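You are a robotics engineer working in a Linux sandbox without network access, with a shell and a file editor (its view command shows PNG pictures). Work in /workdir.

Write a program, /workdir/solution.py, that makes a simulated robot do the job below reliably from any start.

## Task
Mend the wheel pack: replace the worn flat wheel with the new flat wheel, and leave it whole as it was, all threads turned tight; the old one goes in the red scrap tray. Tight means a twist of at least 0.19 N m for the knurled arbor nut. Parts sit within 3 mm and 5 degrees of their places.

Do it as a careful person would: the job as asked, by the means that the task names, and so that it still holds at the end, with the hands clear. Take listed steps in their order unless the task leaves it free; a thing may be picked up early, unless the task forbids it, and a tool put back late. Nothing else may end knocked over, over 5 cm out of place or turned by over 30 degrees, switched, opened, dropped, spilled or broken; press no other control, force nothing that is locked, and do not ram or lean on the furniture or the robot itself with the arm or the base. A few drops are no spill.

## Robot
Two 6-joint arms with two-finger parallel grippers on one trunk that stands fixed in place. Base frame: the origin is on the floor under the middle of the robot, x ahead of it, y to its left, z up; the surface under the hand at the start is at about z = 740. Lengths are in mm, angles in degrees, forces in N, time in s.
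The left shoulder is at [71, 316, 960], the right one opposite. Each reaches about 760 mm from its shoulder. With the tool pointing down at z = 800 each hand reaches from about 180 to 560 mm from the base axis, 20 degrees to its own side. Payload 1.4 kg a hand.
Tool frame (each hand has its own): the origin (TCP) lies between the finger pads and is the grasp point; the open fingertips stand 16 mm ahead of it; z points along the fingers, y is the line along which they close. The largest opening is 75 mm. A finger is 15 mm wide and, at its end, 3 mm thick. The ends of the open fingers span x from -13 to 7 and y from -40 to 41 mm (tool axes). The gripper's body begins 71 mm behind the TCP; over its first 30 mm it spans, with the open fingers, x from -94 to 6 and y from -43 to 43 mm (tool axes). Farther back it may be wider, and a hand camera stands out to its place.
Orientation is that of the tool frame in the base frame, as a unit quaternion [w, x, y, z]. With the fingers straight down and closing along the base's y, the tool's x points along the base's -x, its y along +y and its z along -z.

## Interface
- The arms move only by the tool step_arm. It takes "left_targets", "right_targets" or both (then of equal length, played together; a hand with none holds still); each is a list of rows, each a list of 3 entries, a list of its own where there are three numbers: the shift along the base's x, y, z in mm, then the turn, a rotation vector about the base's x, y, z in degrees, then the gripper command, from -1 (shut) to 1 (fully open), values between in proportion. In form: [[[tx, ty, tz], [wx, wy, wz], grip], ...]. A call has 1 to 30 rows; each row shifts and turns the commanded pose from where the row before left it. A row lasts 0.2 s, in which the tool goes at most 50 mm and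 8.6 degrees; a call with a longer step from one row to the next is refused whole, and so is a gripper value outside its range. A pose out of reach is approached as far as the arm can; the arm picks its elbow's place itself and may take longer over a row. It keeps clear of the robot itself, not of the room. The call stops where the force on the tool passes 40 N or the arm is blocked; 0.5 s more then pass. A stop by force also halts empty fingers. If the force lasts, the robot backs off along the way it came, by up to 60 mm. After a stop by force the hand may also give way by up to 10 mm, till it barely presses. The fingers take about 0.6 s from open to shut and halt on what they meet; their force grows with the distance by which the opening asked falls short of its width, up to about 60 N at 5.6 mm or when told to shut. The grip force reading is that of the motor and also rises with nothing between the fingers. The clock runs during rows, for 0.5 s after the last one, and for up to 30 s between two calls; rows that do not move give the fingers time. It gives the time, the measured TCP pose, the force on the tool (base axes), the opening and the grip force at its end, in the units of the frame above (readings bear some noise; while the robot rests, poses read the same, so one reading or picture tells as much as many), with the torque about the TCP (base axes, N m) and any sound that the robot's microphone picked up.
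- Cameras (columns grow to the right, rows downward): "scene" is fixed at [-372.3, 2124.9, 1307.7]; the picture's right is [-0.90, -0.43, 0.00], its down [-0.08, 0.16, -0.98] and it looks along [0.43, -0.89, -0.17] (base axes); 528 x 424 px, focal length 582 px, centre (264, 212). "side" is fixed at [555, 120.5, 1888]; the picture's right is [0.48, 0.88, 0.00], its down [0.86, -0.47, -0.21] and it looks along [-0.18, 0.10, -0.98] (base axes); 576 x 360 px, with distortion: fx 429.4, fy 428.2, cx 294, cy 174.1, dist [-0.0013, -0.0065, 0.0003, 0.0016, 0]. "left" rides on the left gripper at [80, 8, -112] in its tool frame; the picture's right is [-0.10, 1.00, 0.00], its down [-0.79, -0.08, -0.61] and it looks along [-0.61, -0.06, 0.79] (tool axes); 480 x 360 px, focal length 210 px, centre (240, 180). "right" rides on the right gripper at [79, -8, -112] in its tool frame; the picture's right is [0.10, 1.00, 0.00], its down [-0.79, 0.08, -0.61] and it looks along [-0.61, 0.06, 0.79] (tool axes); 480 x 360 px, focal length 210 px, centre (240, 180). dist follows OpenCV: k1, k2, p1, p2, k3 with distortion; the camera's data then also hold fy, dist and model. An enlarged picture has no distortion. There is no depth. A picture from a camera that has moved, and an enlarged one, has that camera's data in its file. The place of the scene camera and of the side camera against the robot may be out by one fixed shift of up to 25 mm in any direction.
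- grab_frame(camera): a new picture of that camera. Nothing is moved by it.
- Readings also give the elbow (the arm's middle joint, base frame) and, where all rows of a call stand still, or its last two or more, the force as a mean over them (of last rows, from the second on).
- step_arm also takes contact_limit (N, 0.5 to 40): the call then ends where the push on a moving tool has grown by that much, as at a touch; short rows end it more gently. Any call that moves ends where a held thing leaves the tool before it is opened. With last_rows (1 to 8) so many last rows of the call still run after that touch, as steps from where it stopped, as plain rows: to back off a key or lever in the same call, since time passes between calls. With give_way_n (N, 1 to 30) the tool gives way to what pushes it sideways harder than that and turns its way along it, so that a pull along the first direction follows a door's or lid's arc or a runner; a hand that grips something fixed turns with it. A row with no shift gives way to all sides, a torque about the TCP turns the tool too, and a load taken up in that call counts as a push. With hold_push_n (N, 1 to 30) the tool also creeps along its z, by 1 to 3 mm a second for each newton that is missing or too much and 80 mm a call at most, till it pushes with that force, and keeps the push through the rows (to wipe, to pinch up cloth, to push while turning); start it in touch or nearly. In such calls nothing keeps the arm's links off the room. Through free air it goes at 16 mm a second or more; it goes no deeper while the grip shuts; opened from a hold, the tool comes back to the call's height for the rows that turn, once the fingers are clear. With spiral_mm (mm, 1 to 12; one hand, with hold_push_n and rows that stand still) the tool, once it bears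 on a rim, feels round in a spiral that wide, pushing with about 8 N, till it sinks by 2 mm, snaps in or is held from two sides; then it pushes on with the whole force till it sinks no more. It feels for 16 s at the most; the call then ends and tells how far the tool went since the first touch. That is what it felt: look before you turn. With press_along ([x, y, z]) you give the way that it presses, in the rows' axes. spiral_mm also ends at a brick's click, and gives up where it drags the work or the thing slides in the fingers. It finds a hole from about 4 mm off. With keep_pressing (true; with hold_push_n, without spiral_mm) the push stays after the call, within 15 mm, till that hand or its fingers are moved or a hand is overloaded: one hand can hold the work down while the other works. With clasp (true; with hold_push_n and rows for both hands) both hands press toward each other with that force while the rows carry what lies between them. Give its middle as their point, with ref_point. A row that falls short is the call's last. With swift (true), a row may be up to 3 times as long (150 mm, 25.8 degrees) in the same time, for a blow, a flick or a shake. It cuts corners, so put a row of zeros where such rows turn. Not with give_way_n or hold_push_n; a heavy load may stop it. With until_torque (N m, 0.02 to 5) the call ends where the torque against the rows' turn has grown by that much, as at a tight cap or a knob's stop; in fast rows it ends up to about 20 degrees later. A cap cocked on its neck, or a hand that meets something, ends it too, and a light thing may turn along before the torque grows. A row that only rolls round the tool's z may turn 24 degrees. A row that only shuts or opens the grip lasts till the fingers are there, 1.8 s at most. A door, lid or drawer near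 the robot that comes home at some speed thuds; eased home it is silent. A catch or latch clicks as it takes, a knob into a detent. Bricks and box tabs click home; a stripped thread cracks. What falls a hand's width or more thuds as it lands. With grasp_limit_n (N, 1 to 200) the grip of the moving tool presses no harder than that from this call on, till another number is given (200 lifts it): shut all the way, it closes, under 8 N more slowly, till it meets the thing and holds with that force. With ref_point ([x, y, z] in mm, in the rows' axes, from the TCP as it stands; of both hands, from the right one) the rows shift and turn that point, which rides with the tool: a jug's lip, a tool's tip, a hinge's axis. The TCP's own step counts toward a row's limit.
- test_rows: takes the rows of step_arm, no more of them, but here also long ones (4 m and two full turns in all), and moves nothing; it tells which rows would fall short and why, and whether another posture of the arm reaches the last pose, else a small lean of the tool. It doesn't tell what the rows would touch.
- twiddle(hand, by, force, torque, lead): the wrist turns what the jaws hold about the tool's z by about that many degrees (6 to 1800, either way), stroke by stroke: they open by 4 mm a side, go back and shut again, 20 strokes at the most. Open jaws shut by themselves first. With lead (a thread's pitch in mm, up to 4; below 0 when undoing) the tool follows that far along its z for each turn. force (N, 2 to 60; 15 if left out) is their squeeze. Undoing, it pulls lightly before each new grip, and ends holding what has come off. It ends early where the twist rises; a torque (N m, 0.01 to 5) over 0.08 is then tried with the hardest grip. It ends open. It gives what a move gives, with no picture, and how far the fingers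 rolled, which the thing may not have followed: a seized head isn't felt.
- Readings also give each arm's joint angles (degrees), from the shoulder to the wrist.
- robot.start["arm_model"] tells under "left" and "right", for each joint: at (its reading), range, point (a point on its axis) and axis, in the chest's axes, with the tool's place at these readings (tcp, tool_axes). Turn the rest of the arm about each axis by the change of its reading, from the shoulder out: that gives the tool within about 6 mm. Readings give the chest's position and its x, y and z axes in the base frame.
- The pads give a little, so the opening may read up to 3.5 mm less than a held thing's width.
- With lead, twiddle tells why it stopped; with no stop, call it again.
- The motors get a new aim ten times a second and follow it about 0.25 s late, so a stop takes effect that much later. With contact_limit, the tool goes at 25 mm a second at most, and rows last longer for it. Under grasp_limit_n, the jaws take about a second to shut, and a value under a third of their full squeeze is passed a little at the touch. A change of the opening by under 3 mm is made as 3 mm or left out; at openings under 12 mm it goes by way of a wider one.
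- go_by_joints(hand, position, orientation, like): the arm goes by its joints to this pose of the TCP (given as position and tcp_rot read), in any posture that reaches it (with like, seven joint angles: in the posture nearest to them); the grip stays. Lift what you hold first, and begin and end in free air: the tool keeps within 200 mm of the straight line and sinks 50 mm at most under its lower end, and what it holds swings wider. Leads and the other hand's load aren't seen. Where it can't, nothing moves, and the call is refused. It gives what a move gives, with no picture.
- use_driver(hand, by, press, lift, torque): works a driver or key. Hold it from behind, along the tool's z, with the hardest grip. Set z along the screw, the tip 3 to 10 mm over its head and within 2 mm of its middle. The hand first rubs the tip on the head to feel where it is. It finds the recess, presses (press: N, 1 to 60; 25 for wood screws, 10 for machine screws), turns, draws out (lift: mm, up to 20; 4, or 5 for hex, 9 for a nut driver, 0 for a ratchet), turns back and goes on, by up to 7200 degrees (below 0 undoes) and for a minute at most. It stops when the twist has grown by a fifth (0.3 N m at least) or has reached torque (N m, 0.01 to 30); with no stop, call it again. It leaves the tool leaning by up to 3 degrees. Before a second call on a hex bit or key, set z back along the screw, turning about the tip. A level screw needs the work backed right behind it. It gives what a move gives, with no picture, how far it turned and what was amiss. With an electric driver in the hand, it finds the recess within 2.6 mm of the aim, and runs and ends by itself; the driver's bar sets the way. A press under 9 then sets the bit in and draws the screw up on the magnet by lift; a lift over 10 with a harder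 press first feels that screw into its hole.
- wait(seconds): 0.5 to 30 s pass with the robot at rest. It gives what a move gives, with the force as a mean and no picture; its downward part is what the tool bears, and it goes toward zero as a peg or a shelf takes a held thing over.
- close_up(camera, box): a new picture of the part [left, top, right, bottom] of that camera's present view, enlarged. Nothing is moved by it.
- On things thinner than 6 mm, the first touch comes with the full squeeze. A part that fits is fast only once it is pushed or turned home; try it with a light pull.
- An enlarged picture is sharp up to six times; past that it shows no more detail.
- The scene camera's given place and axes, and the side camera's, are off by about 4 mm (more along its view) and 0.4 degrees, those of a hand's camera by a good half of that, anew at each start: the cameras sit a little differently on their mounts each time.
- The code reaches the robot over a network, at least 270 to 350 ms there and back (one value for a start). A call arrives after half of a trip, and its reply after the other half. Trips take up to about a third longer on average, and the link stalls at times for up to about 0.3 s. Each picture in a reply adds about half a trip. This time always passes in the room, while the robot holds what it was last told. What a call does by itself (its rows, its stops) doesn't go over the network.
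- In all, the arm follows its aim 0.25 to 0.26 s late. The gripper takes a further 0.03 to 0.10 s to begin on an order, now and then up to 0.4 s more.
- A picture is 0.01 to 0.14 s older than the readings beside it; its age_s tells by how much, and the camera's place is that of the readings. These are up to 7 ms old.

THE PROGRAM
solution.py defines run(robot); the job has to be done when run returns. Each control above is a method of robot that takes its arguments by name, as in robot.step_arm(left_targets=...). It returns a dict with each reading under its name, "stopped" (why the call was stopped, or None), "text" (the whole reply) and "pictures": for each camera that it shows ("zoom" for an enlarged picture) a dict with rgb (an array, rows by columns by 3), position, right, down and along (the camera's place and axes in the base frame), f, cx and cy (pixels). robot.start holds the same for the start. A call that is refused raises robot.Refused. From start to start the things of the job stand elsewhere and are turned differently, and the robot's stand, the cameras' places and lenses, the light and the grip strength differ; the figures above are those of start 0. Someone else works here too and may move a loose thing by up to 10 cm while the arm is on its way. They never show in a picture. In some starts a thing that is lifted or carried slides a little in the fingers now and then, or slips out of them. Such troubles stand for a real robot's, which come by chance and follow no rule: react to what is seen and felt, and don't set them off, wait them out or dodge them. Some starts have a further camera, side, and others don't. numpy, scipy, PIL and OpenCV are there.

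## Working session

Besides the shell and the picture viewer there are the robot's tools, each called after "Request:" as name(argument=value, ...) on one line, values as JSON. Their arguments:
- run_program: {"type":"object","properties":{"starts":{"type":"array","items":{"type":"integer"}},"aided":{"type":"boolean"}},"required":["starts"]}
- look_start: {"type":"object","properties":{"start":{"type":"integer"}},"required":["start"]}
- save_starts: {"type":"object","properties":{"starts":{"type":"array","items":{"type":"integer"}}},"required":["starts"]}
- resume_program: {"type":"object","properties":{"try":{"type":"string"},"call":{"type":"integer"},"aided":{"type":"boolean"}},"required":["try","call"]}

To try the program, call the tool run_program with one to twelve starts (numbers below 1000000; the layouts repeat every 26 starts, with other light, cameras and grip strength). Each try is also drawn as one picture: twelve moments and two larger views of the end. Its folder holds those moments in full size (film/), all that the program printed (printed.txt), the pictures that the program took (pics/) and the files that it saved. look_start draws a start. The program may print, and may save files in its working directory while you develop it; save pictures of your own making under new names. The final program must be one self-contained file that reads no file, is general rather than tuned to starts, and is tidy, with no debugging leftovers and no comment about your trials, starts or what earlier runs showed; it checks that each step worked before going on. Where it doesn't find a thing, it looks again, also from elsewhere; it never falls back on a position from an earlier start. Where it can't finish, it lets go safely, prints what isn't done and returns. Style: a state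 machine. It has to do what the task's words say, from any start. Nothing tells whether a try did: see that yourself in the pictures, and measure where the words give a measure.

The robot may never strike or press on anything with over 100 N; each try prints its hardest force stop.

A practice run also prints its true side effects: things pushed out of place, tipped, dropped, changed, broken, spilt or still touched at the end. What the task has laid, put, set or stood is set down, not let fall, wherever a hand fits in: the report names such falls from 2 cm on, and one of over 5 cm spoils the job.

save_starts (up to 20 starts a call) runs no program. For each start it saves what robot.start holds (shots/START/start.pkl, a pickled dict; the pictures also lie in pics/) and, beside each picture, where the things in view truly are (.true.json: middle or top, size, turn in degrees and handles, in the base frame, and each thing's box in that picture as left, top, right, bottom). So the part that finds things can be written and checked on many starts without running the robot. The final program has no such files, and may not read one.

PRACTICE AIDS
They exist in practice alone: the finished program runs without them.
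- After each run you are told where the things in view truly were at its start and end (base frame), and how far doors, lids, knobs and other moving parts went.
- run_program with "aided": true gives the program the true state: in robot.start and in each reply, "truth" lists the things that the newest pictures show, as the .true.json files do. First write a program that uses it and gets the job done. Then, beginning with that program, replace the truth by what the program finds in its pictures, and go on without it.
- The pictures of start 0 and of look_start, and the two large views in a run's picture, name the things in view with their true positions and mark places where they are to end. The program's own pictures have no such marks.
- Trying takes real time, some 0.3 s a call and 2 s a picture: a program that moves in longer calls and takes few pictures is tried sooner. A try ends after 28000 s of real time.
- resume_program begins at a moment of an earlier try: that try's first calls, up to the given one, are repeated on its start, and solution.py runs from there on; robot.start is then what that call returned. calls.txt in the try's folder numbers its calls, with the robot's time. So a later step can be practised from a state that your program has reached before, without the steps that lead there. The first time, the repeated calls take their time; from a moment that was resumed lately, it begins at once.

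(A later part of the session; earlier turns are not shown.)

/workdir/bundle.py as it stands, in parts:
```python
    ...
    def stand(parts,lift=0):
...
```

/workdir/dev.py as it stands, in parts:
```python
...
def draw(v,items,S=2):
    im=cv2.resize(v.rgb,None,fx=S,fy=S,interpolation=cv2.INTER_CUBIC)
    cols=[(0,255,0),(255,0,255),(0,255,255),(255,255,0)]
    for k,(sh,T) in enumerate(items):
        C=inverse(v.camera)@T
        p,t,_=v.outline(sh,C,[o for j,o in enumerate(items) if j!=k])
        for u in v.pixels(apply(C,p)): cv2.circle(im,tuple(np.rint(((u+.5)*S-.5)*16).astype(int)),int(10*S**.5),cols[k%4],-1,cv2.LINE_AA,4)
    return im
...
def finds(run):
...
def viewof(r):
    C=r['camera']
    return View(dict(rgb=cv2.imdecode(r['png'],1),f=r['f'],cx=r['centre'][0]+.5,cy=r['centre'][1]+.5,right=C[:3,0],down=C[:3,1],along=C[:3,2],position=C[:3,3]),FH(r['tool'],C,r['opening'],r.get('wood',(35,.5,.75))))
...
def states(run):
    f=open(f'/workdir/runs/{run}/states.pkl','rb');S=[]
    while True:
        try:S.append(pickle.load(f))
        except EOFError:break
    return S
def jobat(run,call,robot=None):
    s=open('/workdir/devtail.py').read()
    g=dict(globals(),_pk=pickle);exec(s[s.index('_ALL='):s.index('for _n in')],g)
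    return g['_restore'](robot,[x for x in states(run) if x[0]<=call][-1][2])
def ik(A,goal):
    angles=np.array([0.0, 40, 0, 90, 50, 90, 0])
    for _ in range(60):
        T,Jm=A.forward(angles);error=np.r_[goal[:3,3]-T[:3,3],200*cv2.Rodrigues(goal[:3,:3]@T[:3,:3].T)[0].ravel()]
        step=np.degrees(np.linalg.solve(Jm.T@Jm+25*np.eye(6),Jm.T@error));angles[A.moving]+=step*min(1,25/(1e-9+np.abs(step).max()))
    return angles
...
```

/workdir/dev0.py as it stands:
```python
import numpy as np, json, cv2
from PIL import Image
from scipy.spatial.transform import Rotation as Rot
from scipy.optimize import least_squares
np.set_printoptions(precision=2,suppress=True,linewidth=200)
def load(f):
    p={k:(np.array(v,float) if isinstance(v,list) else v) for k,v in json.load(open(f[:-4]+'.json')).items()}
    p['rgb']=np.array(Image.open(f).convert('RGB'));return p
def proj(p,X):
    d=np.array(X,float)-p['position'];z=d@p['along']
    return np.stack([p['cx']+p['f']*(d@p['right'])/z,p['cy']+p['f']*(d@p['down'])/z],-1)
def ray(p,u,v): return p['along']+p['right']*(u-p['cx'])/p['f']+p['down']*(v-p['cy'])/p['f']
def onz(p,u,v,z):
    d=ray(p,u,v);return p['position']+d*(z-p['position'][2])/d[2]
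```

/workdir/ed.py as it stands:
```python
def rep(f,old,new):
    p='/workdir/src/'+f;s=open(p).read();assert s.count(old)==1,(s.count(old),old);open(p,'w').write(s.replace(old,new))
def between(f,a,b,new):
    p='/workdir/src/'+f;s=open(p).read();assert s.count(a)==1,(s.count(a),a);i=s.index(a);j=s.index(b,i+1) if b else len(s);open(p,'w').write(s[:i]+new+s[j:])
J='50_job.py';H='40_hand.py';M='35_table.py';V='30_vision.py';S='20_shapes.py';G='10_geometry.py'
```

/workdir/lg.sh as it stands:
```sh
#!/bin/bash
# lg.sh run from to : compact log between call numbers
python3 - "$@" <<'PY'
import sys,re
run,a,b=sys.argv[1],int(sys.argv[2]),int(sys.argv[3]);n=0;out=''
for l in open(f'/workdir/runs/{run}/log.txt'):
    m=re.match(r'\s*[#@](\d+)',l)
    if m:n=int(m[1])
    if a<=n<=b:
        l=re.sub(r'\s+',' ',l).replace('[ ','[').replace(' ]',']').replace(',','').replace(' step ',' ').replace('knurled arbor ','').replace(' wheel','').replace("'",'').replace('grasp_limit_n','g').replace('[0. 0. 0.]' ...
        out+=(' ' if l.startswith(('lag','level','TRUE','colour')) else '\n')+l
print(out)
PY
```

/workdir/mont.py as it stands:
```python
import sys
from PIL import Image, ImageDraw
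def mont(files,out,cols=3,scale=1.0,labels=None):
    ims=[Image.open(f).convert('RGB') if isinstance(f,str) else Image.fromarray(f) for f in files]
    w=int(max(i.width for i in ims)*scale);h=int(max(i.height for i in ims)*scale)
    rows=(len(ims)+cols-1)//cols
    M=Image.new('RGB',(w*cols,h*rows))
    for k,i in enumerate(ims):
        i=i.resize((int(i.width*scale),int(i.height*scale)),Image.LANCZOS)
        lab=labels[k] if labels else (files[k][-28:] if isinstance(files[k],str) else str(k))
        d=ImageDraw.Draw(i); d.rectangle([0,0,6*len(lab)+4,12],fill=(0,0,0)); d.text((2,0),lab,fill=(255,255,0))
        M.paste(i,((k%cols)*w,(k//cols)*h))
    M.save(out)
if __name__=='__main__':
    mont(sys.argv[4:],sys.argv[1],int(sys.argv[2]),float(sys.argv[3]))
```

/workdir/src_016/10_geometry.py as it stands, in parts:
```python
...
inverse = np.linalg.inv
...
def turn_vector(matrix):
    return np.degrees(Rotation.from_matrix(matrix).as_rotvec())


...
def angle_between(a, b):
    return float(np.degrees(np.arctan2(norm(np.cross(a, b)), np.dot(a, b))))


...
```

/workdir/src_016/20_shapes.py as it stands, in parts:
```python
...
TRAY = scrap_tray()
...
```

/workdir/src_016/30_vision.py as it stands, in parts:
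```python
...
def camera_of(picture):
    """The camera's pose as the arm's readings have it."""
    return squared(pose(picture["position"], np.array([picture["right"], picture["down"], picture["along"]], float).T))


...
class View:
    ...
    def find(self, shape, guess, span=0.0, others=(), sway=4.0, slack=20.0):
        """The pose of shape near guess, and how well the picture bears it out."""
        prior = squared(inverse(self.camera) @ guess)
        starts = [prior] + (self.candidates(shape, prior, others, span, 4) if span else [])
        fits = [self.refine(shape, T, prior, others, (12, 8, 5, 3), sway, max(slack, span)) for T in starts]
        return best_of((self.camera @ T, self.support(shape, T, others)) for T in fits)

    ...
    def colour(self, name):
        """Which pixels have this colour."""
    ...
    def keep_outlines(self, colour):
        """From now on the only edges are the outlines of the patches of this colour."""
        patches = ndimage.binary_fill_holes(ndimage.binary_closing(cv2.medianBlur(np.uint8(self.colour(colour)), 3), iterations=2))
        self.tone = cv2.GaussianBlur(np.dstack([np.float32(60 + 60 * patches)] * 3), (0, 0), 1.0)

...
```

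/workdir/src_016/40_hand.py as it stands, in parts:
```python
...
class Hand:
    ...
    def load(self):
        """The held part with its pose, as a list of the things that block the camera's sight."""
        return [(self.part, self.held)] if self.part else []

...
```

```bash
cd /workdir && cat > t.py <<'E'
from dev import *
import os
np.set_printoptions(precision=0)
for run in [r for r in sorted(os.listdir('runs')) if r[:3] in('016','014')]:
    S=states(run);F=finds(run)
    if len(S)<3: continue
    J=jobat(run,S[1][0]);print(run,J.stand[:2,3])
    for st in ('unscrew','screw_on'):
        D=[]
        for r in F:
            if r['name']=='wheel pack' and r['s']>.55 and [s[1] for s in S if s[0]<r['n']][-1]==st:
                true=r['guess']@inverse(r['T'])@r['tool'];D.append(true[:3,3]-r['tool'][:3,3])
        if D: print('  ',st,'dz',np.array(D)[:,2])
    for r in F:
        if r['name']=='worn flat wheel' and r['k']['span']==20: print('   tray tilt err',turn_vector(r['T'][:3,:3]@r['guess'][:3,:3].T),r['T'][:3,3]-r['guess'][:3,3])
E
python3 t.py
```

```text
014_start1 [554. 315.]
   unscrew dz [ 1. -1.  1. -0.  0. -0.  0. -0. -0.  0. -0.  0.  0. -0.  0. -2.]
   screw_on dz [-1.  0.  0.  0. -1.  0. -0.  0.  0. -0. -0. -0.]
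   tray tilt err [-1. -1. -0.] [ 1. -2.  1.]
   tray tilt err [-0. -1.  0.] [-2. -3.  4.]
014_start10 [458. 410.]
   unscrew dz [-0. -0.  1. -0. -0. -0.  0.  0. -0. -0.  0. -0.  0. -0. -1.]
   screw_on dz [-0. -0. -0.  0. -0.  0. -0.  0.  0.  0. -0.]
014_start14 [580. 254.]
014_start15 [554. 306.]
   unscrew dz [-5.  0. -1.  0.  1. -1.  0.  0. -0. -0.  0. -0. -0.  1. -0. -0.  0.  0.  0.  0.]
   screw_on dz [-1. -1.  0.  0. -1.  0.  0. -0. -0.  0. -0.  0. -0.  0.  0.  0.]
   tray tilt err [-0. -1. -0.] [ 1. -3.  2.]
   tray tilt err [-0. -2.  0.] [-3. -5.  4.]
014_start20 [558. 226.]
   unscrew dz [ 0. -0.  0. -0.  0.  0. -0. -0. -0. -0.  0.  0.  0.  0. -0. -0. -0.]
   screw_on dz [-0. -0.  0.  0. -0. -1.  1.  0. -0.  0.  0. -0.  0. -1.]
   tray tilt err [-1. -1.  0.] [-2. -3.  1.]
   tray tilt err [-0. -2.  0.] [-2. -3.  1.]
014_start24 [554. 264.]
   unscrew dz [-2.  0. -0.  0. -0. -0.  0.  0. -0.  0.  0. -0.  0. -0.  0.  0. -0.]
   screw_on dz [ 0. -0. -0. -0.  0. -0.  0. -0.  0.  0. -0.  0. -0.]
   tray tilt err [-0. -1. -0.] [-1. -2.  1.]
   tray tilt err [-0. -2.  0.] [-1. -2.  0.]
014_start6 [552. 212.]
   unscrew dz [-1. -0.  1. -0.  1. -0. -0.  0. -1. -0.  0.  1. -1.  0. -0.  0. -1.]
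   screw_on dz [-0.  0. -0.  0.  0. -0. -0.  0.  0.  0. -1.  0.  0.  0.]
   tray tilt err [-0. -1. -0.] [-3. -1.  1.]
   tray tilt err [ 0. -0. -0.] [-9. -7.  8.]
014_start9 [553. 299.]
   unscrew dz [-6.  0. -1.  0. -0.  0. -0.  0. -0. -0. -0.  0.  0. -0.  0.  0.  0. -0. -0. -0.  1.]
016_start10 [454. 415.]
   unscrew dz [ 0.  0.  1.  0. -0. -0. -0.  0. -0.  0. -0. -0.  0.  0. -1.]
   screw_on dz [-0. -0.  0. -0.  0.  0. -0.  0. -0. -0.  0.  0.]
   tray tilt err [-0. -1. -0.] [ 0. -1.  2.]
   tray tilt err [ 0. -0. -0.] [-5. -8.  9.]
016_start11 [554. 261.]
   unscrew dz [-0.  1.  1. -0. -0.  0. -0.  0. -0. -0. -0.  0. -1.  0.  0. -2.]
   screw_on dz [ 0.  0. -0.  0. -0.  0. -0.  0.  0. -0. -0.  0. -0.]
   tray tilt err [-0. -1.  0.] [-6. -5.  1.]
   tray tilt err [-0. -2.  0.] [-6. -5.  0.]
016_start12 [453. 412.]
   unscrew dz [-2. -0. -0. -0. -0.  0.  0. -0.  0.  0.  0. -0.  0.  0.  0.]
   screw_on dz [-0. -0. -0.  0. -0. -0.  0.  0.  0. -0.  0. -0.]
   tray tilt err [-0. -1. -0.] [ 1. -4.  2.]
   tray tilt err [-1. -2.  0.] [ -9. -13.  13.]
016_start13 [553. 264.]
   unscrew dz [-0. -0.  1. -0.  0.  0. -0. -0.  1.  0. -0.  0. -0.  0. -1.]
   screw_on dz [-0. -0.  0. -0.  0. -0.  0.  0. -0. -0.  1. -0.]
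   tray tilt err [13. -1.  0.] [19.  2.  9.]
   tray tilt err [-0.  3. -0.] [-28.   8.  25.]
016_start14 [554. 262.]
   unscrew dz [-0.  0.  1.  0.  0.  0. -0.  0. -0.  0. -0. -0.  0. -0. -0. -2.]
   screw_on dz [-1.  0.  0. -0.  0. -1. -0.  1.  0.  0. -0. -0.  0.]
   tray tilt err [-0. -2.  0.] [-4. -2.  1.]
   tray tilt err [-0. -2.  0.] [-1. -2.  1.]
016_start16 [555. 312.]
   unscrew dz [ 1. -1.  1.  0.  0. -0. -0.  0.  1. -0.  0.  0.  0. -1. -0. -1.]
   screw_on dz [-1.  1.  0. -0. -1.  1. -0.  0.  0.  0. -1.  0.]
   tray tilt err [-0. -1. -0.] [ 1. -2.  1.]
   tray tilt err [-0. -1.  0.] [-1. -3.  3.]
016_start17 [554. 363.]
   unscrew dz [-0.  0.  1. -1.  0.  0. -0. -0.  0.  0. -0. -0.  0. -0.  0. -2.]
   screw_on dz [-0.  1.  0.  0. -0.  0. -0.  0. -0. -0.  0. -0.  0.]
   tray tilt err [-0. -1. -0.] [ 7. -1.  2.]
   tray tilt err [-0. -0.  0.] [ 1. -6.  8.]
016_start2 [553. 316.]
   unscrew dz [-0.  0. -1.  0. -0.  0.  0.  0. -0.  0. -1.  1. -0.  0. -0. -1.]
   tray tilt err [-0. -1.  0.] [ 2. -1.  1.]
016_start5 [555. 323.]
   unscrew dz [-1. -0.  0. -0. -1.  0.  0. -0. -0.  0.  0. -0. -0.  0. -1.  0.]
   screw_on dz [ 0.  0. -1.  0. -0.  0. -0. -0.  0.  0. -0.  0.  0.  0.]
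   tray tilt err [-0. -1.  0.] [ 0. -0.  1.]
   tray tilt err [-0. -1. -0.] [-1. -1.  2.]
016_start9 [553. 306.]
   unscrew dz [-4.  0. -1.  0. -0.  0. -0. -0. -0. -0.  0. -0.  1. -0. -0. -0. -0.  0. -1.  0.  1.]
   screw_on dz [ -0.  -0.   9.   5. -16.  11.  -2.   6.  -9.  -6.   3.   1.  -1.  -1.   0.   1.  -0.  -0.   0.  -0.]
   tray tilt err [-1. -1.  0.] [ 2. -3.  1.]
   tray tilt err [-0. -1.  0.] [-1. -5.  3.]
```

```bash
cd /workdir && ./lg.sh 016_start9 410 427 | cut -c1-250; ls runs/016_start9/pics | wc -l;  ls runs/016_start9/pics | tail -5; cat runs/016_start9/pics/$(ls runs/016_start9/pics | grep json | tail -1); sed -n 430,440p runs/016_start9/calls.txt | cut -c1-200; ./lg.sh 016_start9 427 447 | grep '^#' | sed 's/ n[0-9]* .*->/ /' | cut -c1-130
```

```text
@410 find nut span 5 s=0.85 at [438.99 427.21 774.36] d [-0.33 -0.12 0.04] rot [-0.13 -0.18 0.] TRUE nut [440.0 437.0 782.0] -66.0 0 [774.0 790.0]
== slip_on (call 410 cpu 42) [new flat bevel thick spacer dish] [nut]
#411 t608 l n13 [113.8 -120.3 101.3] [0.6 -0.2 7.5] -> [546.6 310.6 891.4] F [12.6 -0.8 0.0] T [-0.01 0.11 -0.03] w 37.1 53.2 lag [-4.6 -0.8 -3.6] [-0.03 1.76 -0.31]
@412 find nut span 5 s=0.80 at [551.79 305.52 875.31] d [-0.09 -0.04 0.06] rot [-0.04 0.01 0.] TRUE nut [561.0 314.0 894.0] -59.0 2 [885.0 903.0]
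@413 find pack span 20 s=0.78 at [557.95 309.16 742.07] d [4.72 2.73 2.07] rot [0.98 -1.19 -0.42]
#414 t611 l n3 [2.8 1.2 -9.8] [0.9 -1.2 -0.6] -> [553.5 312.3 884.7] F [-9.5 0.4 -2.7] T [-0.03 0.03 0.0] w 37.1 53.0 lag [-0.5 -0.3 -0.5] [-0.12 0.43 0.2]
@415 find nut span 5 s=0.83 at [553.89 306.18 864.38] d [-0.06 -0.02 0.06] rot [0.03 0.09 -0.] TRUE nut [555.0 316.0 872.0] -59.0 0 [864.0 881.0]
@416 find pack span 6 s=0.79 at [552.22 305.76 739.38] d [-1.01 -0.67 -0.62] rot [0.19 -0.01 -0.02]
#417 t613 l n1 [-1.7 -1. -1.7] [0.2 -0.1 0.] -> [551.7 311.3 881.6] F [12.3 -0.3 -0.4] T [-0.03 0.06 0.01] w 37.1 53.1 lag [-0.6 -0.3 -1.9] [-0.13 0.23 0.08]
@418 find nut span 5 s=0.83 at [552.78 307.01 862.1] d [0.03 0. -0.02] rot [-0.03 -0.04 0.] TRUE nut [553.0 316.0 870.0] -59.0 0 [862.0 878.0]
@419 find pack span 6 s=0.78 at [552.84 306.4 740.19] d [-0.39 -0.03 0.19] rot [-0.06 -0.04 -0.04]
#420 t616 l n3 [-0.1 -0.5 -7.] [0. 0. -0.1] -> [551.0 311.0 877.1] F [7.0 -0.5 3.4] T [0.0 0.21 0.03] w 37.1 52.9 lag [-1.2 -0.1 0.6] [-0.24 0.21 0.17]
@421 find nut span 5 s=0.82 at [552.64 306.68 857.84] d [-0.14 -0.01 0.01] rot [0.18 0.38 -0.] TRUE nut [553.0 315.0 866.0] -59.0 0 [858.0 874.0]
@422 find pack span 6 s=0.78 at [552.6 306.93 739.21] d [-0.64 0.5 -0.79] rot [0. 0.09 0.07]
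== start_thread (call 422 cpu 43) [new flat bevel thick spacer dish] [nut]
#423 t621 l n15 [-0.7 2. -4.] [-6.2 4.7 -83.5] -> [556.0 312.9 876.4] F [6.5 0.4 6.5] T [-0.16 0.28 0.06] w 37.1 53.4 lag [4.5 -0.2 3.9] [-0.26 -1.36 0.78]
#424 t624 l n7 [4.5 -0.2 11.9] [-0.3 -1.4 0.8] -> [557.8 312.6 879.5] F [12.9 0.7 -5.0] T [-0.11 0.37 -0.07] w 37.1 52.4 lag [1.8 -0.3 -4.9] [0.04 -0.22 -0.1]
#425 t624 l n1 [0. 0. -8.] 0 -> [556.4 313.1 877.3] F [6.3 0.3 1.8] T [-0.17 0.41 -0.02] w 37.1 52.4 lag [0.4 0.2 0.9] [-0.03 -0.31 0.01]
#426 t626 l n1 [0.4 0.2 0.9] [0. -0.3 0.] -> [556.5 313.6 877.3] F [-4.2 -0.4 -3.7] T [0.01 0.1 -0.04] w 37.1 52.9 lag [0.1 0.5 -0.] [0.03 0.09 0.]
#427 t627 l n2 0 0 -> [556.3 313.7 877.1] F [-2.7 -0.1 -0.8] T [-0.01 0.03 -0.01] w 56.0 0.1 lag [-0.1 0.6 -0.2] [0.03 0.09 0.]
== screw_on (call 427 cpu 43) [new flat bevel thick spacer dish nut] []
418
611_zoom.png
613_zoom.json
613_zoom.png
614_zoom.json
614_zoom.png
{"position": [194.3, -352.6, 1094.3], "right": [-0.2967, 0.955, 0.0014], "down": [0.4814, 0.1482, 0.8638], "along": [0.8248, 0.257, -0.5037], "f": 1261.1, "cx": 240.0, "cy": 576.0, "age_s": 0.02}430 631.5 s close_up
431 633.0 s step_arm
432 634.6 s step_arm
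433 639.0 s step_arm
434 640.0 s step_arm
435 643.2 s step_arm
436 643.5 s close_up
437 645.1 s step_arm
438 646.5 s step_arm
439 652.3 s step_arm
440 655.8 s step_arm
#427 t627 l  [556.3 313.7 877.1] F [-2.7 -0.1 -0.8] T [-0.01 0.03 -0.01] w 56.0 0.1 lag [-0.1 0.6 -0.2] [0.03 0.09 0.]
#429 t631 l  [555.1 309.9 879.0] F [8.3 -1.1 1.2] T [-0.03 0.06 -0.06] w 62.0 0.1 lag [-0.5 0.2 1.4] [-0.22 0.02 0.02]
#431 t633 l  [549.1 309.7 874.8] F [10.3 -0.6 1.1] T [0.01 0.05 -0.02] w 62.0 0.0 lag [-2.9 0.7 -2.6] [-0.04 0.96 0.1]
#432 t635 l  [554.6 308.9 876.5] F [-5.7 0.3 0.1] T [0.12 0.49 0.07] w 36.8 52.6 lag [2.6 -0.1 -0.9] [-0.01 -0.72 0.1]
#433 t639 l  [553.4 313.6 870.2] F [15.2 0.7 0.5] T [0.13 0.44 0.07] w 36.7 53.1 lag [1.5 0.7 -6.6] [0.28 0.25 0.38]
#434 t640 l  [559.2 313.5 874.2] F [3.5 1.1 5.9] T [-0.12 -0.04 -0.02] w 36.7 53.4 lag [5.8 -0.1 4.] [0.02 -2.03 -0.09]
#435 t643 l  [549.4 308.8 876.4] F [10.4 0.5 1.2] T [-0.03 0.08 -0.04] w 61.8 0.0 lag [-2.6 -0.2 -0.4] [-0.13 0.65 -0.27]
#437 t645 l  [544.5 308.8 866.8] F [-7.5 0.4 -1.3] T [-0.02 -0.05 -0.01] w 61.8 0.0 lag [-0.5 -0.8 -0.7] [0.17 0.04 -0.21]
#438 t646 l  [552.2 307.9 866.4] F [3.8 0.7 -0.2] T [-0.02 -0.25 -0.08] w 37.2 52.8 lag [7.2 -1.7 -1.1] [-0.34 -1.9 0.03]
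#439 t652 l  [556.7 315.5 865.2] F [-7.7 -0.4 -1.0] T [0.14 -0.15 0.03] w 37.1 51.5 lag [11.8 2.1 -1.7] [0.54 -2.56 -0.23]
#440 t656 l  [541.7 309.2 864.1] F [3.9 0.0 0.9] T [-0.05 0.06 -0.04] w 62.0 0.1 lag [-3.3 -0.4 -2.8] [-0.11 1.26 -0.19]
#442 t658 l  [542.9 308.9 861.6] F [-5.8 1.1 -1.0] T [-0.03 -0.06 -0.03] w 62.1 0.1 lag [2.7 0.1 -0.4] [-0.15 -0.59 -0.15]
#443 t659 l  [552.5 307.3 860.3] F [13.3 -0.1 2.1] T [-0.11 0.09 -0.01] w 38.0 53.1 lag [12.3 -1.5 -1.7] [-0.02 -2.66 0.22]
#444 t666 l  [554.8 314.2 858.6] F [14.9 -1.6 -0.2] T [0.13 0.02 0.1] w 38.0 53.4 lag [14.7 1.5 -2.8] [0.41 -3.22 -0.18]
#445 t669 l  [538.6 309.1 861.1] F [7.8 0.0 1.0] T [-0.01 0.03 -0.05] w 61.9 0.1 lag [-1.6 0.3 -0.3] [-0.07 0.31 0.05]
```

```bash
cd /workdir && cat > t.py <<'E'
from dev import *
import re
np.set_printoptions(precision=1)
def chk(run,a,b):
    calls=[l.split() for l in open(f'runs/{run}/calls.txt')]
    z=[int(c[0]) for c in calls if c[-1]=='close_up']
    fs=sorted(glob.glob(f'runs/{run}/pics/*zoom.json'));print(len(z),len(fs))
    J=jobat(run,a);h=J.hands[0]
    R={}
    for l in open(f'runs/{run}/log.txt'):
        m=re.match(r'#(\d+) .*-> (\[.*?\])',l)
        if m:R[int(m[1])]=np.array(eval(m[2]))
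    for n,f in zip(z,fs):
        if a<=n<=b:
            j=json.load(open(f));T=camera_of(j)@inverse(h.given_mount)
            print(n,T[:3,3],T[:3,3]-R[max(k for k in R if k<n)],j['age_s'],ik(h.arm,T))
chk('016_start9',410,500)
E
python3 t.py
```

```text
191 191
410 [436.9 432.3 792.3] [-0.1  0.2  0.6] 0.027 [-17.6  38.3   0.   96.8  34.4  94.1  -0.1]
412 [550.1 310.6 893.3] [ 3.5 -0.   1.9] 0.025 [-0.4 61.3  0.  30.9 80.3 98.6 24. ]
413 [550.1 310.4 892.6] [ 3.5 -0.2  1.2] 0.054 [-0.4 61.4  0.  30.8 80.4 98.6 24.1]
415 [553.7 311.4 884.2] [ 0.2 -0.9 -0.5] 0.037 [-0.2 58.3  0.  38.7 73.8 99.5 24. ]
416 [553.5 311.5 883.9] [ 0.  -0.8 -0.8] 0.05 [-0.2 58.3  0.  38.7 73.8 99.5 24. ]
418 [551.5 311.1 881.3] [-0.2 -0.2 -0.3] 0.021 [-0.1 56.8  0.  42.1 71.7 99.6 24. ]
419 [551.5 311.1 881.4] [-0.2 -0.2 -0.2] 0.03 [-0.1 56.8  0.  42.1 71.8 99.6 24. ]
421 [551.  310.9 877.2] [ 0.  -0.1  0.1] 0.053 [-0.1 56.5  0.  43.8 70.5 99.6 24. ]
422 [551.  310.9 877.2] [ 0.  -0.1  0.1] 0.053 [-0.1 56.5  0.  43.8 70.5 99.6 24. ]
428 [555.8 313.5 877.1] [-0.5 -0.2 -0. ] 0.034 [ -0.6  58.5   0.   39.7  76.3  80.2 -57.7]
430 [554.7 310.  877.7] [-0.4  0.1 -1.3] 0.039 [ -0.1  60.6   0.   35.5  81.5 106.9  69.6]
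436 [551.7 309.2 876.9] [2.3 0.4 0.5] 0.053 [ -0.1  64.4   0.   28.4  86.8 106.6  69.1]
441 [543.7 309.4 866.1] [2.  0.2 2. ] 0.04 [ -0.3  66.5   0.   27.1  89.  106.3  69.2]
446 [542.3 309.4 861. ] [ 3.7  0.3 -0.1] 0.043 [ -0.3  65.1   0.   30.9  86.7 106.2  69.4]
447 [542.4 309.5 859.7] [ 3.8  0.4 -1.4] 0.032 [ -0.3  65.1   0.   31.2  86.4 106.2  69.4]
453 [552.1 309.  876.5] [3.  0.4 1.5] 0.041 [ -0.2  65.1   0.   27.   87.5 106.2  68.9]
459 [545.3 308.1 864.3] [4.2 0.2 4.3] 0.024 [ -0.1  66.3   0.   27.7  88.2 106.5  69.4]
464 [544.4 308.9 866.1] [2.4 0.2 1.1] 0.035 [ -0.   66.9   0.   26.2  89.4 106.8  69.5]
469 [542.  308.7 862.2] [ 1.1  0.6 -0.7] 0.034 [ -0.1  66.6   0.   27.7  88.8 106.7  69.5]
474 [547.1 309.9 867. ] [ 1.4 -0.1  0.8] 0.043 [ -0.3  67.1   0.   25.6  89.1 106.3  68.8]
475 [548.1 310.1 866.5] [2.4 0.1 0.3] 0.04 [ -0.3  67.3   0.   25.2  89.  106.3  68.8]
479 [556.1 313.9 908.1] [-0.2 -0.   0.3] 0.035 [-0.8 57.6  0.  34.6 75.9 92.2 -0.8]
481 [554.6 315.4 875.7] [-0.5 -0.3  0.3] 0.039 [-0.8 56.2  0.  44.6 68.  92.8 -0.8]
483 [554.5 313.7 873.6] [0.7 1.2 0.2] 0.05 [ -0.4  60.3   0.   37.1  78.6 106.3  59.3]
488 [554.1 311.4 871.9] [0.7 0.2 0.3] 0.046 [ -0.3  63.1   0.   32.1  82.  105.7  59. ]
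493 [553.6 310.4 872.7] [-0.2  0.4 -0.2] 0.04 [ -0.3  63.    0.   32.   82.1 105.4  58.7]
498 [554.4 310.9 873.1] [ 0.   0.  -1.1] 0.041 [ -0.3  60.7   0.   36.3  79.  105.5  58.8]
```

```bash
cd /workdir && cat > t.py <<'E'
from dev import *
ims=[]
for run,ns in (('016_start13',(32,217,219,226)),('016_start12',None)):
    F=[r for r in finds(run) if 'tray' in r['name']]
    print([(r['n'],round(r['s'],2)) for r in F])
    for n in ns or sorted({r['n'] for r in F})[-2:]:
        r=[r for r in F if r['n']==n][-1];v=viewof(r);print(np.round(v.wood,2))
        a=draw(v,[(r['shape'],r['T'])],1);v.keep_outlines('red');ims+= [a,np.uint8(v.tone*2)]
mont(ims,'v/a.png',4)
E
rm -f v/a.png; python3 t.py
```

```text
[(13, 0.8), (15, 0.58), (15, 0.67), (29, 0.7), (29, 0.7), (32, 0.69), (32, 0.69), (217, 0.96), (217, 0.96), (219, 0.68), (226, 0.7), (226, 0.68), (553, 0.65), (553, 0.7)]
[37.14  0.41  0.79]
[37.14  0.41  0.79]
[37.14  0.41  0.79]
[37.14  0.41  0.79]
[(14, 0.88), (16, 0.81), (16, 0.81), (29, 0.77), (29, 0.77), (32, 0.76), (32, 0.76), (224, 0.92), (224, 0.92), (226, 0.81), (234, 0.9), (234, 0.9), (494, 0.78), (494, 0.78)]
[36.67  0.42  0.69]
[36.67  0.42  0.69]
```

View /workdir/v/a.png

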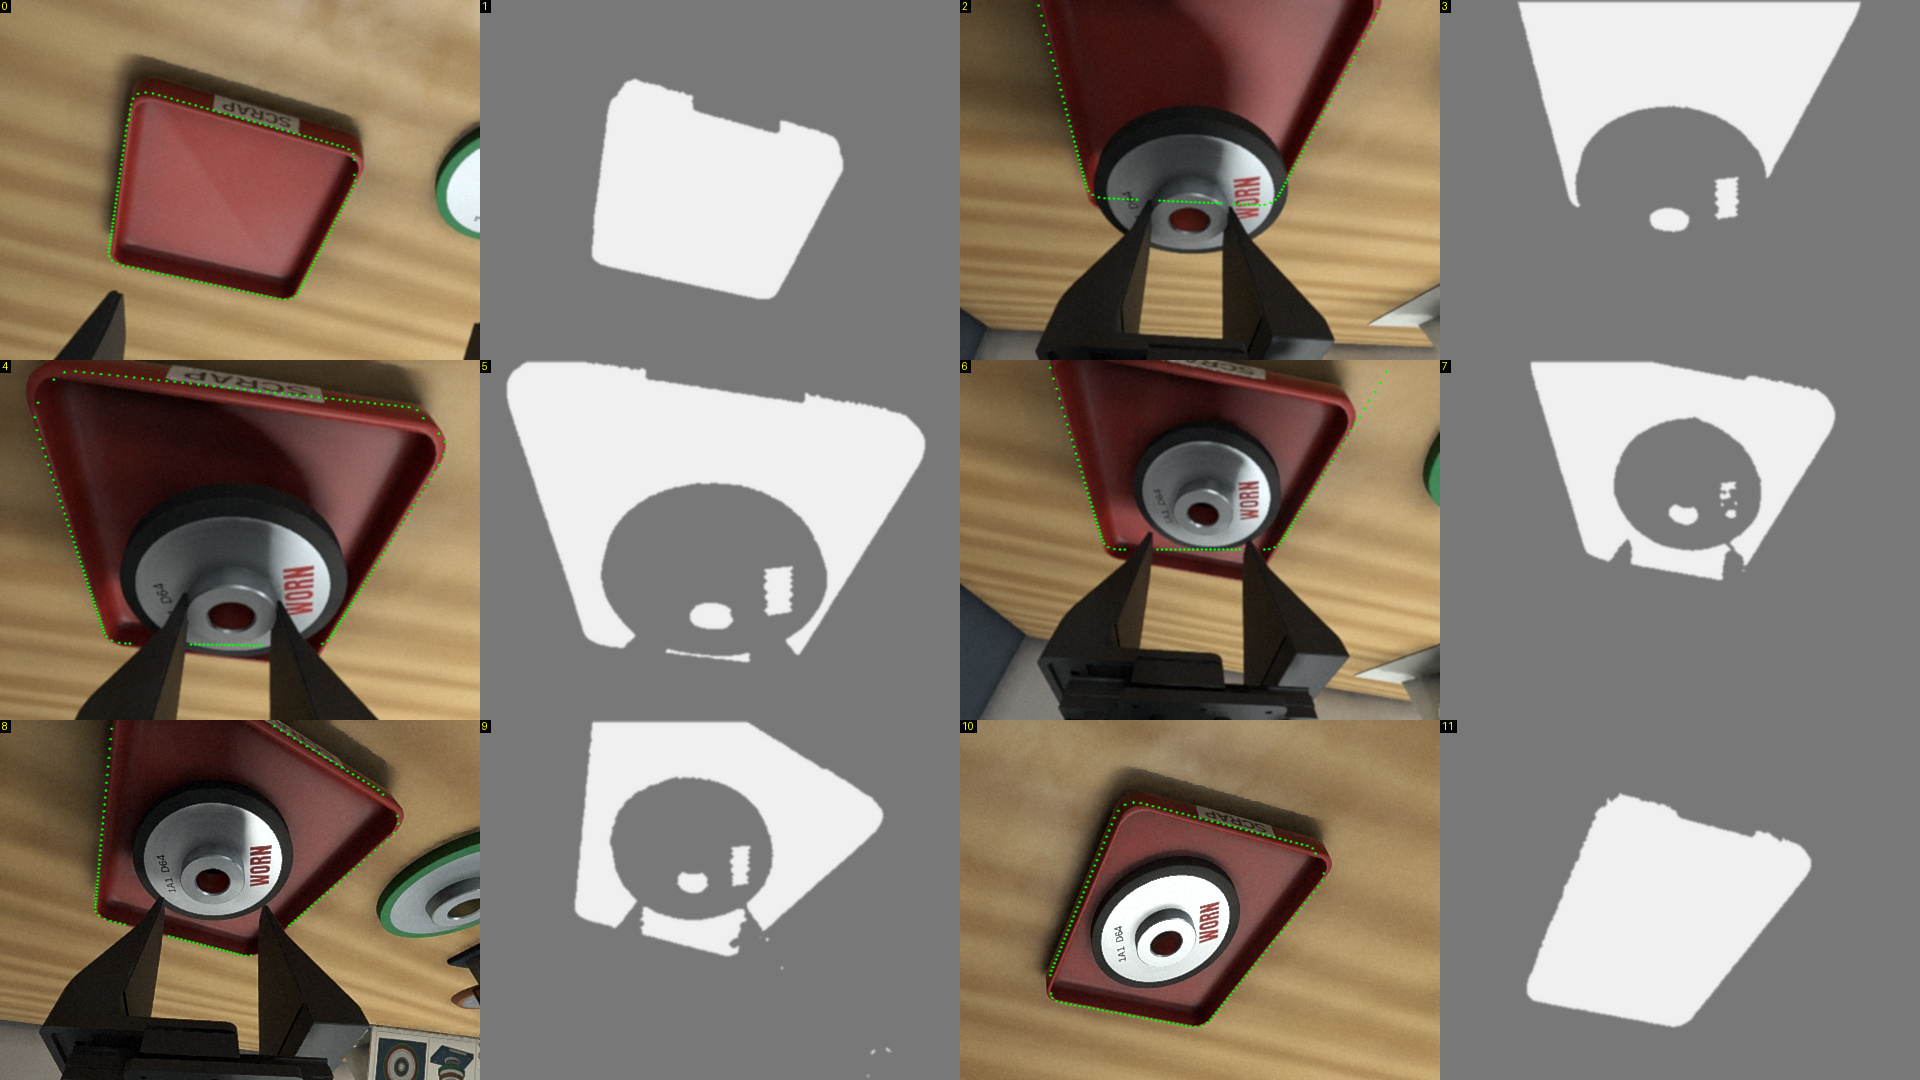

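```bash
cd /workdir && python3 - <<'E'
from ed import *
between(V,'''    def keep_outlines''','''    def sample''','''    def keep_outlines(self, colour):
        """From now on the only edges are the convex outlines of the patches of this colour."""
        patches = np.uint8(ndimage.binary_closing(cv2.medianBlur(np.uint8(self.colour(colour)), 5), iterations=2))
        for contour in cv2.findContours(patches, cv2.RETR_EXTERNAL, cv2.CHAIN_APPROX_SIMPLE)[-2]:
            cv2.fillConvexPoly(patches, cv2.convexHull(contour), 1)
        self.tone = cv2.GaussianBlur(np.dstack([np.float32(60 + 60 * patches)] * 3), (0, 0), 1.0)

''')
E
cat > t.py <<'E'
from dev import *
import os
ims=[]
np.set_printoptions(precision=0)
for run in [r for r in sorted(os.listdir('runs')) if r[:3] in('016',)]:
    F=[r for r in finds(run) if 'tray' in r['name']];out=''
    for n in sorted({r['n'] for r in F}):
        r=[r for r in F if r['n']==n][-1];v=viewof(r);v.keep_outlines('red')
        T,s=v.find(TRAY,r['T'],30,r['k']['others']);T,s=v.find(TRAY,T,8,r['k']['others'])
        out+=f" {n}:{r['s']:.2f}>{s:.2f} dz{T[2,3]-r['T'][2,3]:.0f} r{angle_between(T[:3,2],r['T'][:3,2]):.0f};"
        if s<0.8: ims+= [draw(v,[(TRAY,T)],1),np.uint8(v.tone*2)]
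    print(run[4:],out)
mont(ims[:24],'v/a.png',6,.6)
E
rm -f v/a.png; python3 t.py
```

```text
start10  13:0.92>0.91 dz2 r0; 15:0.82>0.91 dz2 r0; 28:0.77>0.87 dz6 r2; 31:0.77>0.88 dz3 r1; 215:0.92>0.93 dz0 r0; 217:0.85>0.88 dz1 r0; 225:0.89>0.89 dz1 r0; 497:0.75>0.85 dz2 r1;
start11  13:0.81>0.91 dz2 r0; 15:0.80>0.87 dz1 r0; 28:0.78>0.89 dz-0 r0; 31:0.83>0.89 dz2 r0; 227:0.98>0.97 dz1 r0; 229:0.88>0.91 dz1 r2; 236:0.78>0.91 dz1 r0; 521:0.82>0.88 dz2 r0;
start12  14:0.88>0.88 dz3 r0; 16:0.81>0.89 dz2 r0; 29:0.77>0.87 dz3 r0; 32:0.76>0.85 dz7 r2; 224:0.92>0.93 dz0 r1; 226:0.81>0.81 dz1 r1; 234:0.90>0.91 dz1 r0; 494:0.78>0.87 dz6 r2;
start13  13:0.80>0.91 dz2 r0; 15:0.67>0.66 dz2 r1; 29:0.70>0.85 dz-6 r7; 32:0.69>0.66 dz5 r5; 217:0.96>0.97 dz2 r3; 219:0.68>0.84 dz-1 r7; 226:0.68>0.71 dz-1 r5; 553:0.70>0.74 dz3 r6;
start14  13:0.82>0.91 dz3 r0; 15:0.81>0.88 dz1 r0; 28:0.82>0.86 dz0 r0; 31:0.82>0.89 dz2 r0; 222:0.98>0.95 dz1 r1; 224:0.80>0.89 dz1 r2; 232:0.72>0.89 dz1 r1; 493:0.82>0.89 dz2 r0;
start16  13:0.83>0.92 dz2 r0; 15:0.81>0.87 dz1 r0; 29:0.76>0.87 dz2 r0; 32:0.83>0.89 dz2 r0; 271:0.96>0.96 dz1 r1; 273:0.85>0.85 dz4 r7; 281:0.87>0.89 dz1 r0; 549:0.82>0.89 dz2 r0;
start17  13:0.80>0.91 dz2 r0; 15:0.80>0.86 dz2 r0; 29:0.79>0.89 dz3 r0; 32:0.82>0.91 dz2 r0; 144:0.80>0.91 dz2 r0; 147:0.83>0.91 dz2 r0; 268:0.91>0.91 dz0 r0; 270:0.76>0.78 dz1 r1; 278:0.86>0.87 dz1 r0; 442:0.78>0.91 dz1 r0; 445:0.84>0.90 dz3 r0; 573:0.83>0.91 dz2 r0;
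start2  13:0.83>0.94 dz2 r0; 15:0.80>0.88 dz1 r0; 29:0.77>0.88 dz2 r0; 32:0.83>0.90 dz2 r0; 223:0.96>0.95 dz0 r1; 225:0.79>0.93 dz1 r1; 233:0.83>0.85 dz1 r0;
start5  13:0.81>0.90 dz3 r0; 15:0.88>0.86 dz1 r0; 29:0.78>0.77 dz1 r0; 32:0.82>0.89 dz2 r0; 223:0.97>0.96 dz0 r1; 225:0.84>0.86 dz1 r1; 233:0.84>0.86 dz1 r0; 496:0.82>0.89 dz2 r0;
start9  13:0.83>0.83 dz3 r0; 15:0.82>0.89 dz1 r0; 28:0.82>0.82 dz2 r0; 31:0.83>0.90 dz2 r0; 250:0.94>0.95 dz1 r1; 252:0.80>0.94 dz1 r1; 260:0.82>0.87 dz2 r3; 560:0.82>0.90 dz2 r0;
```

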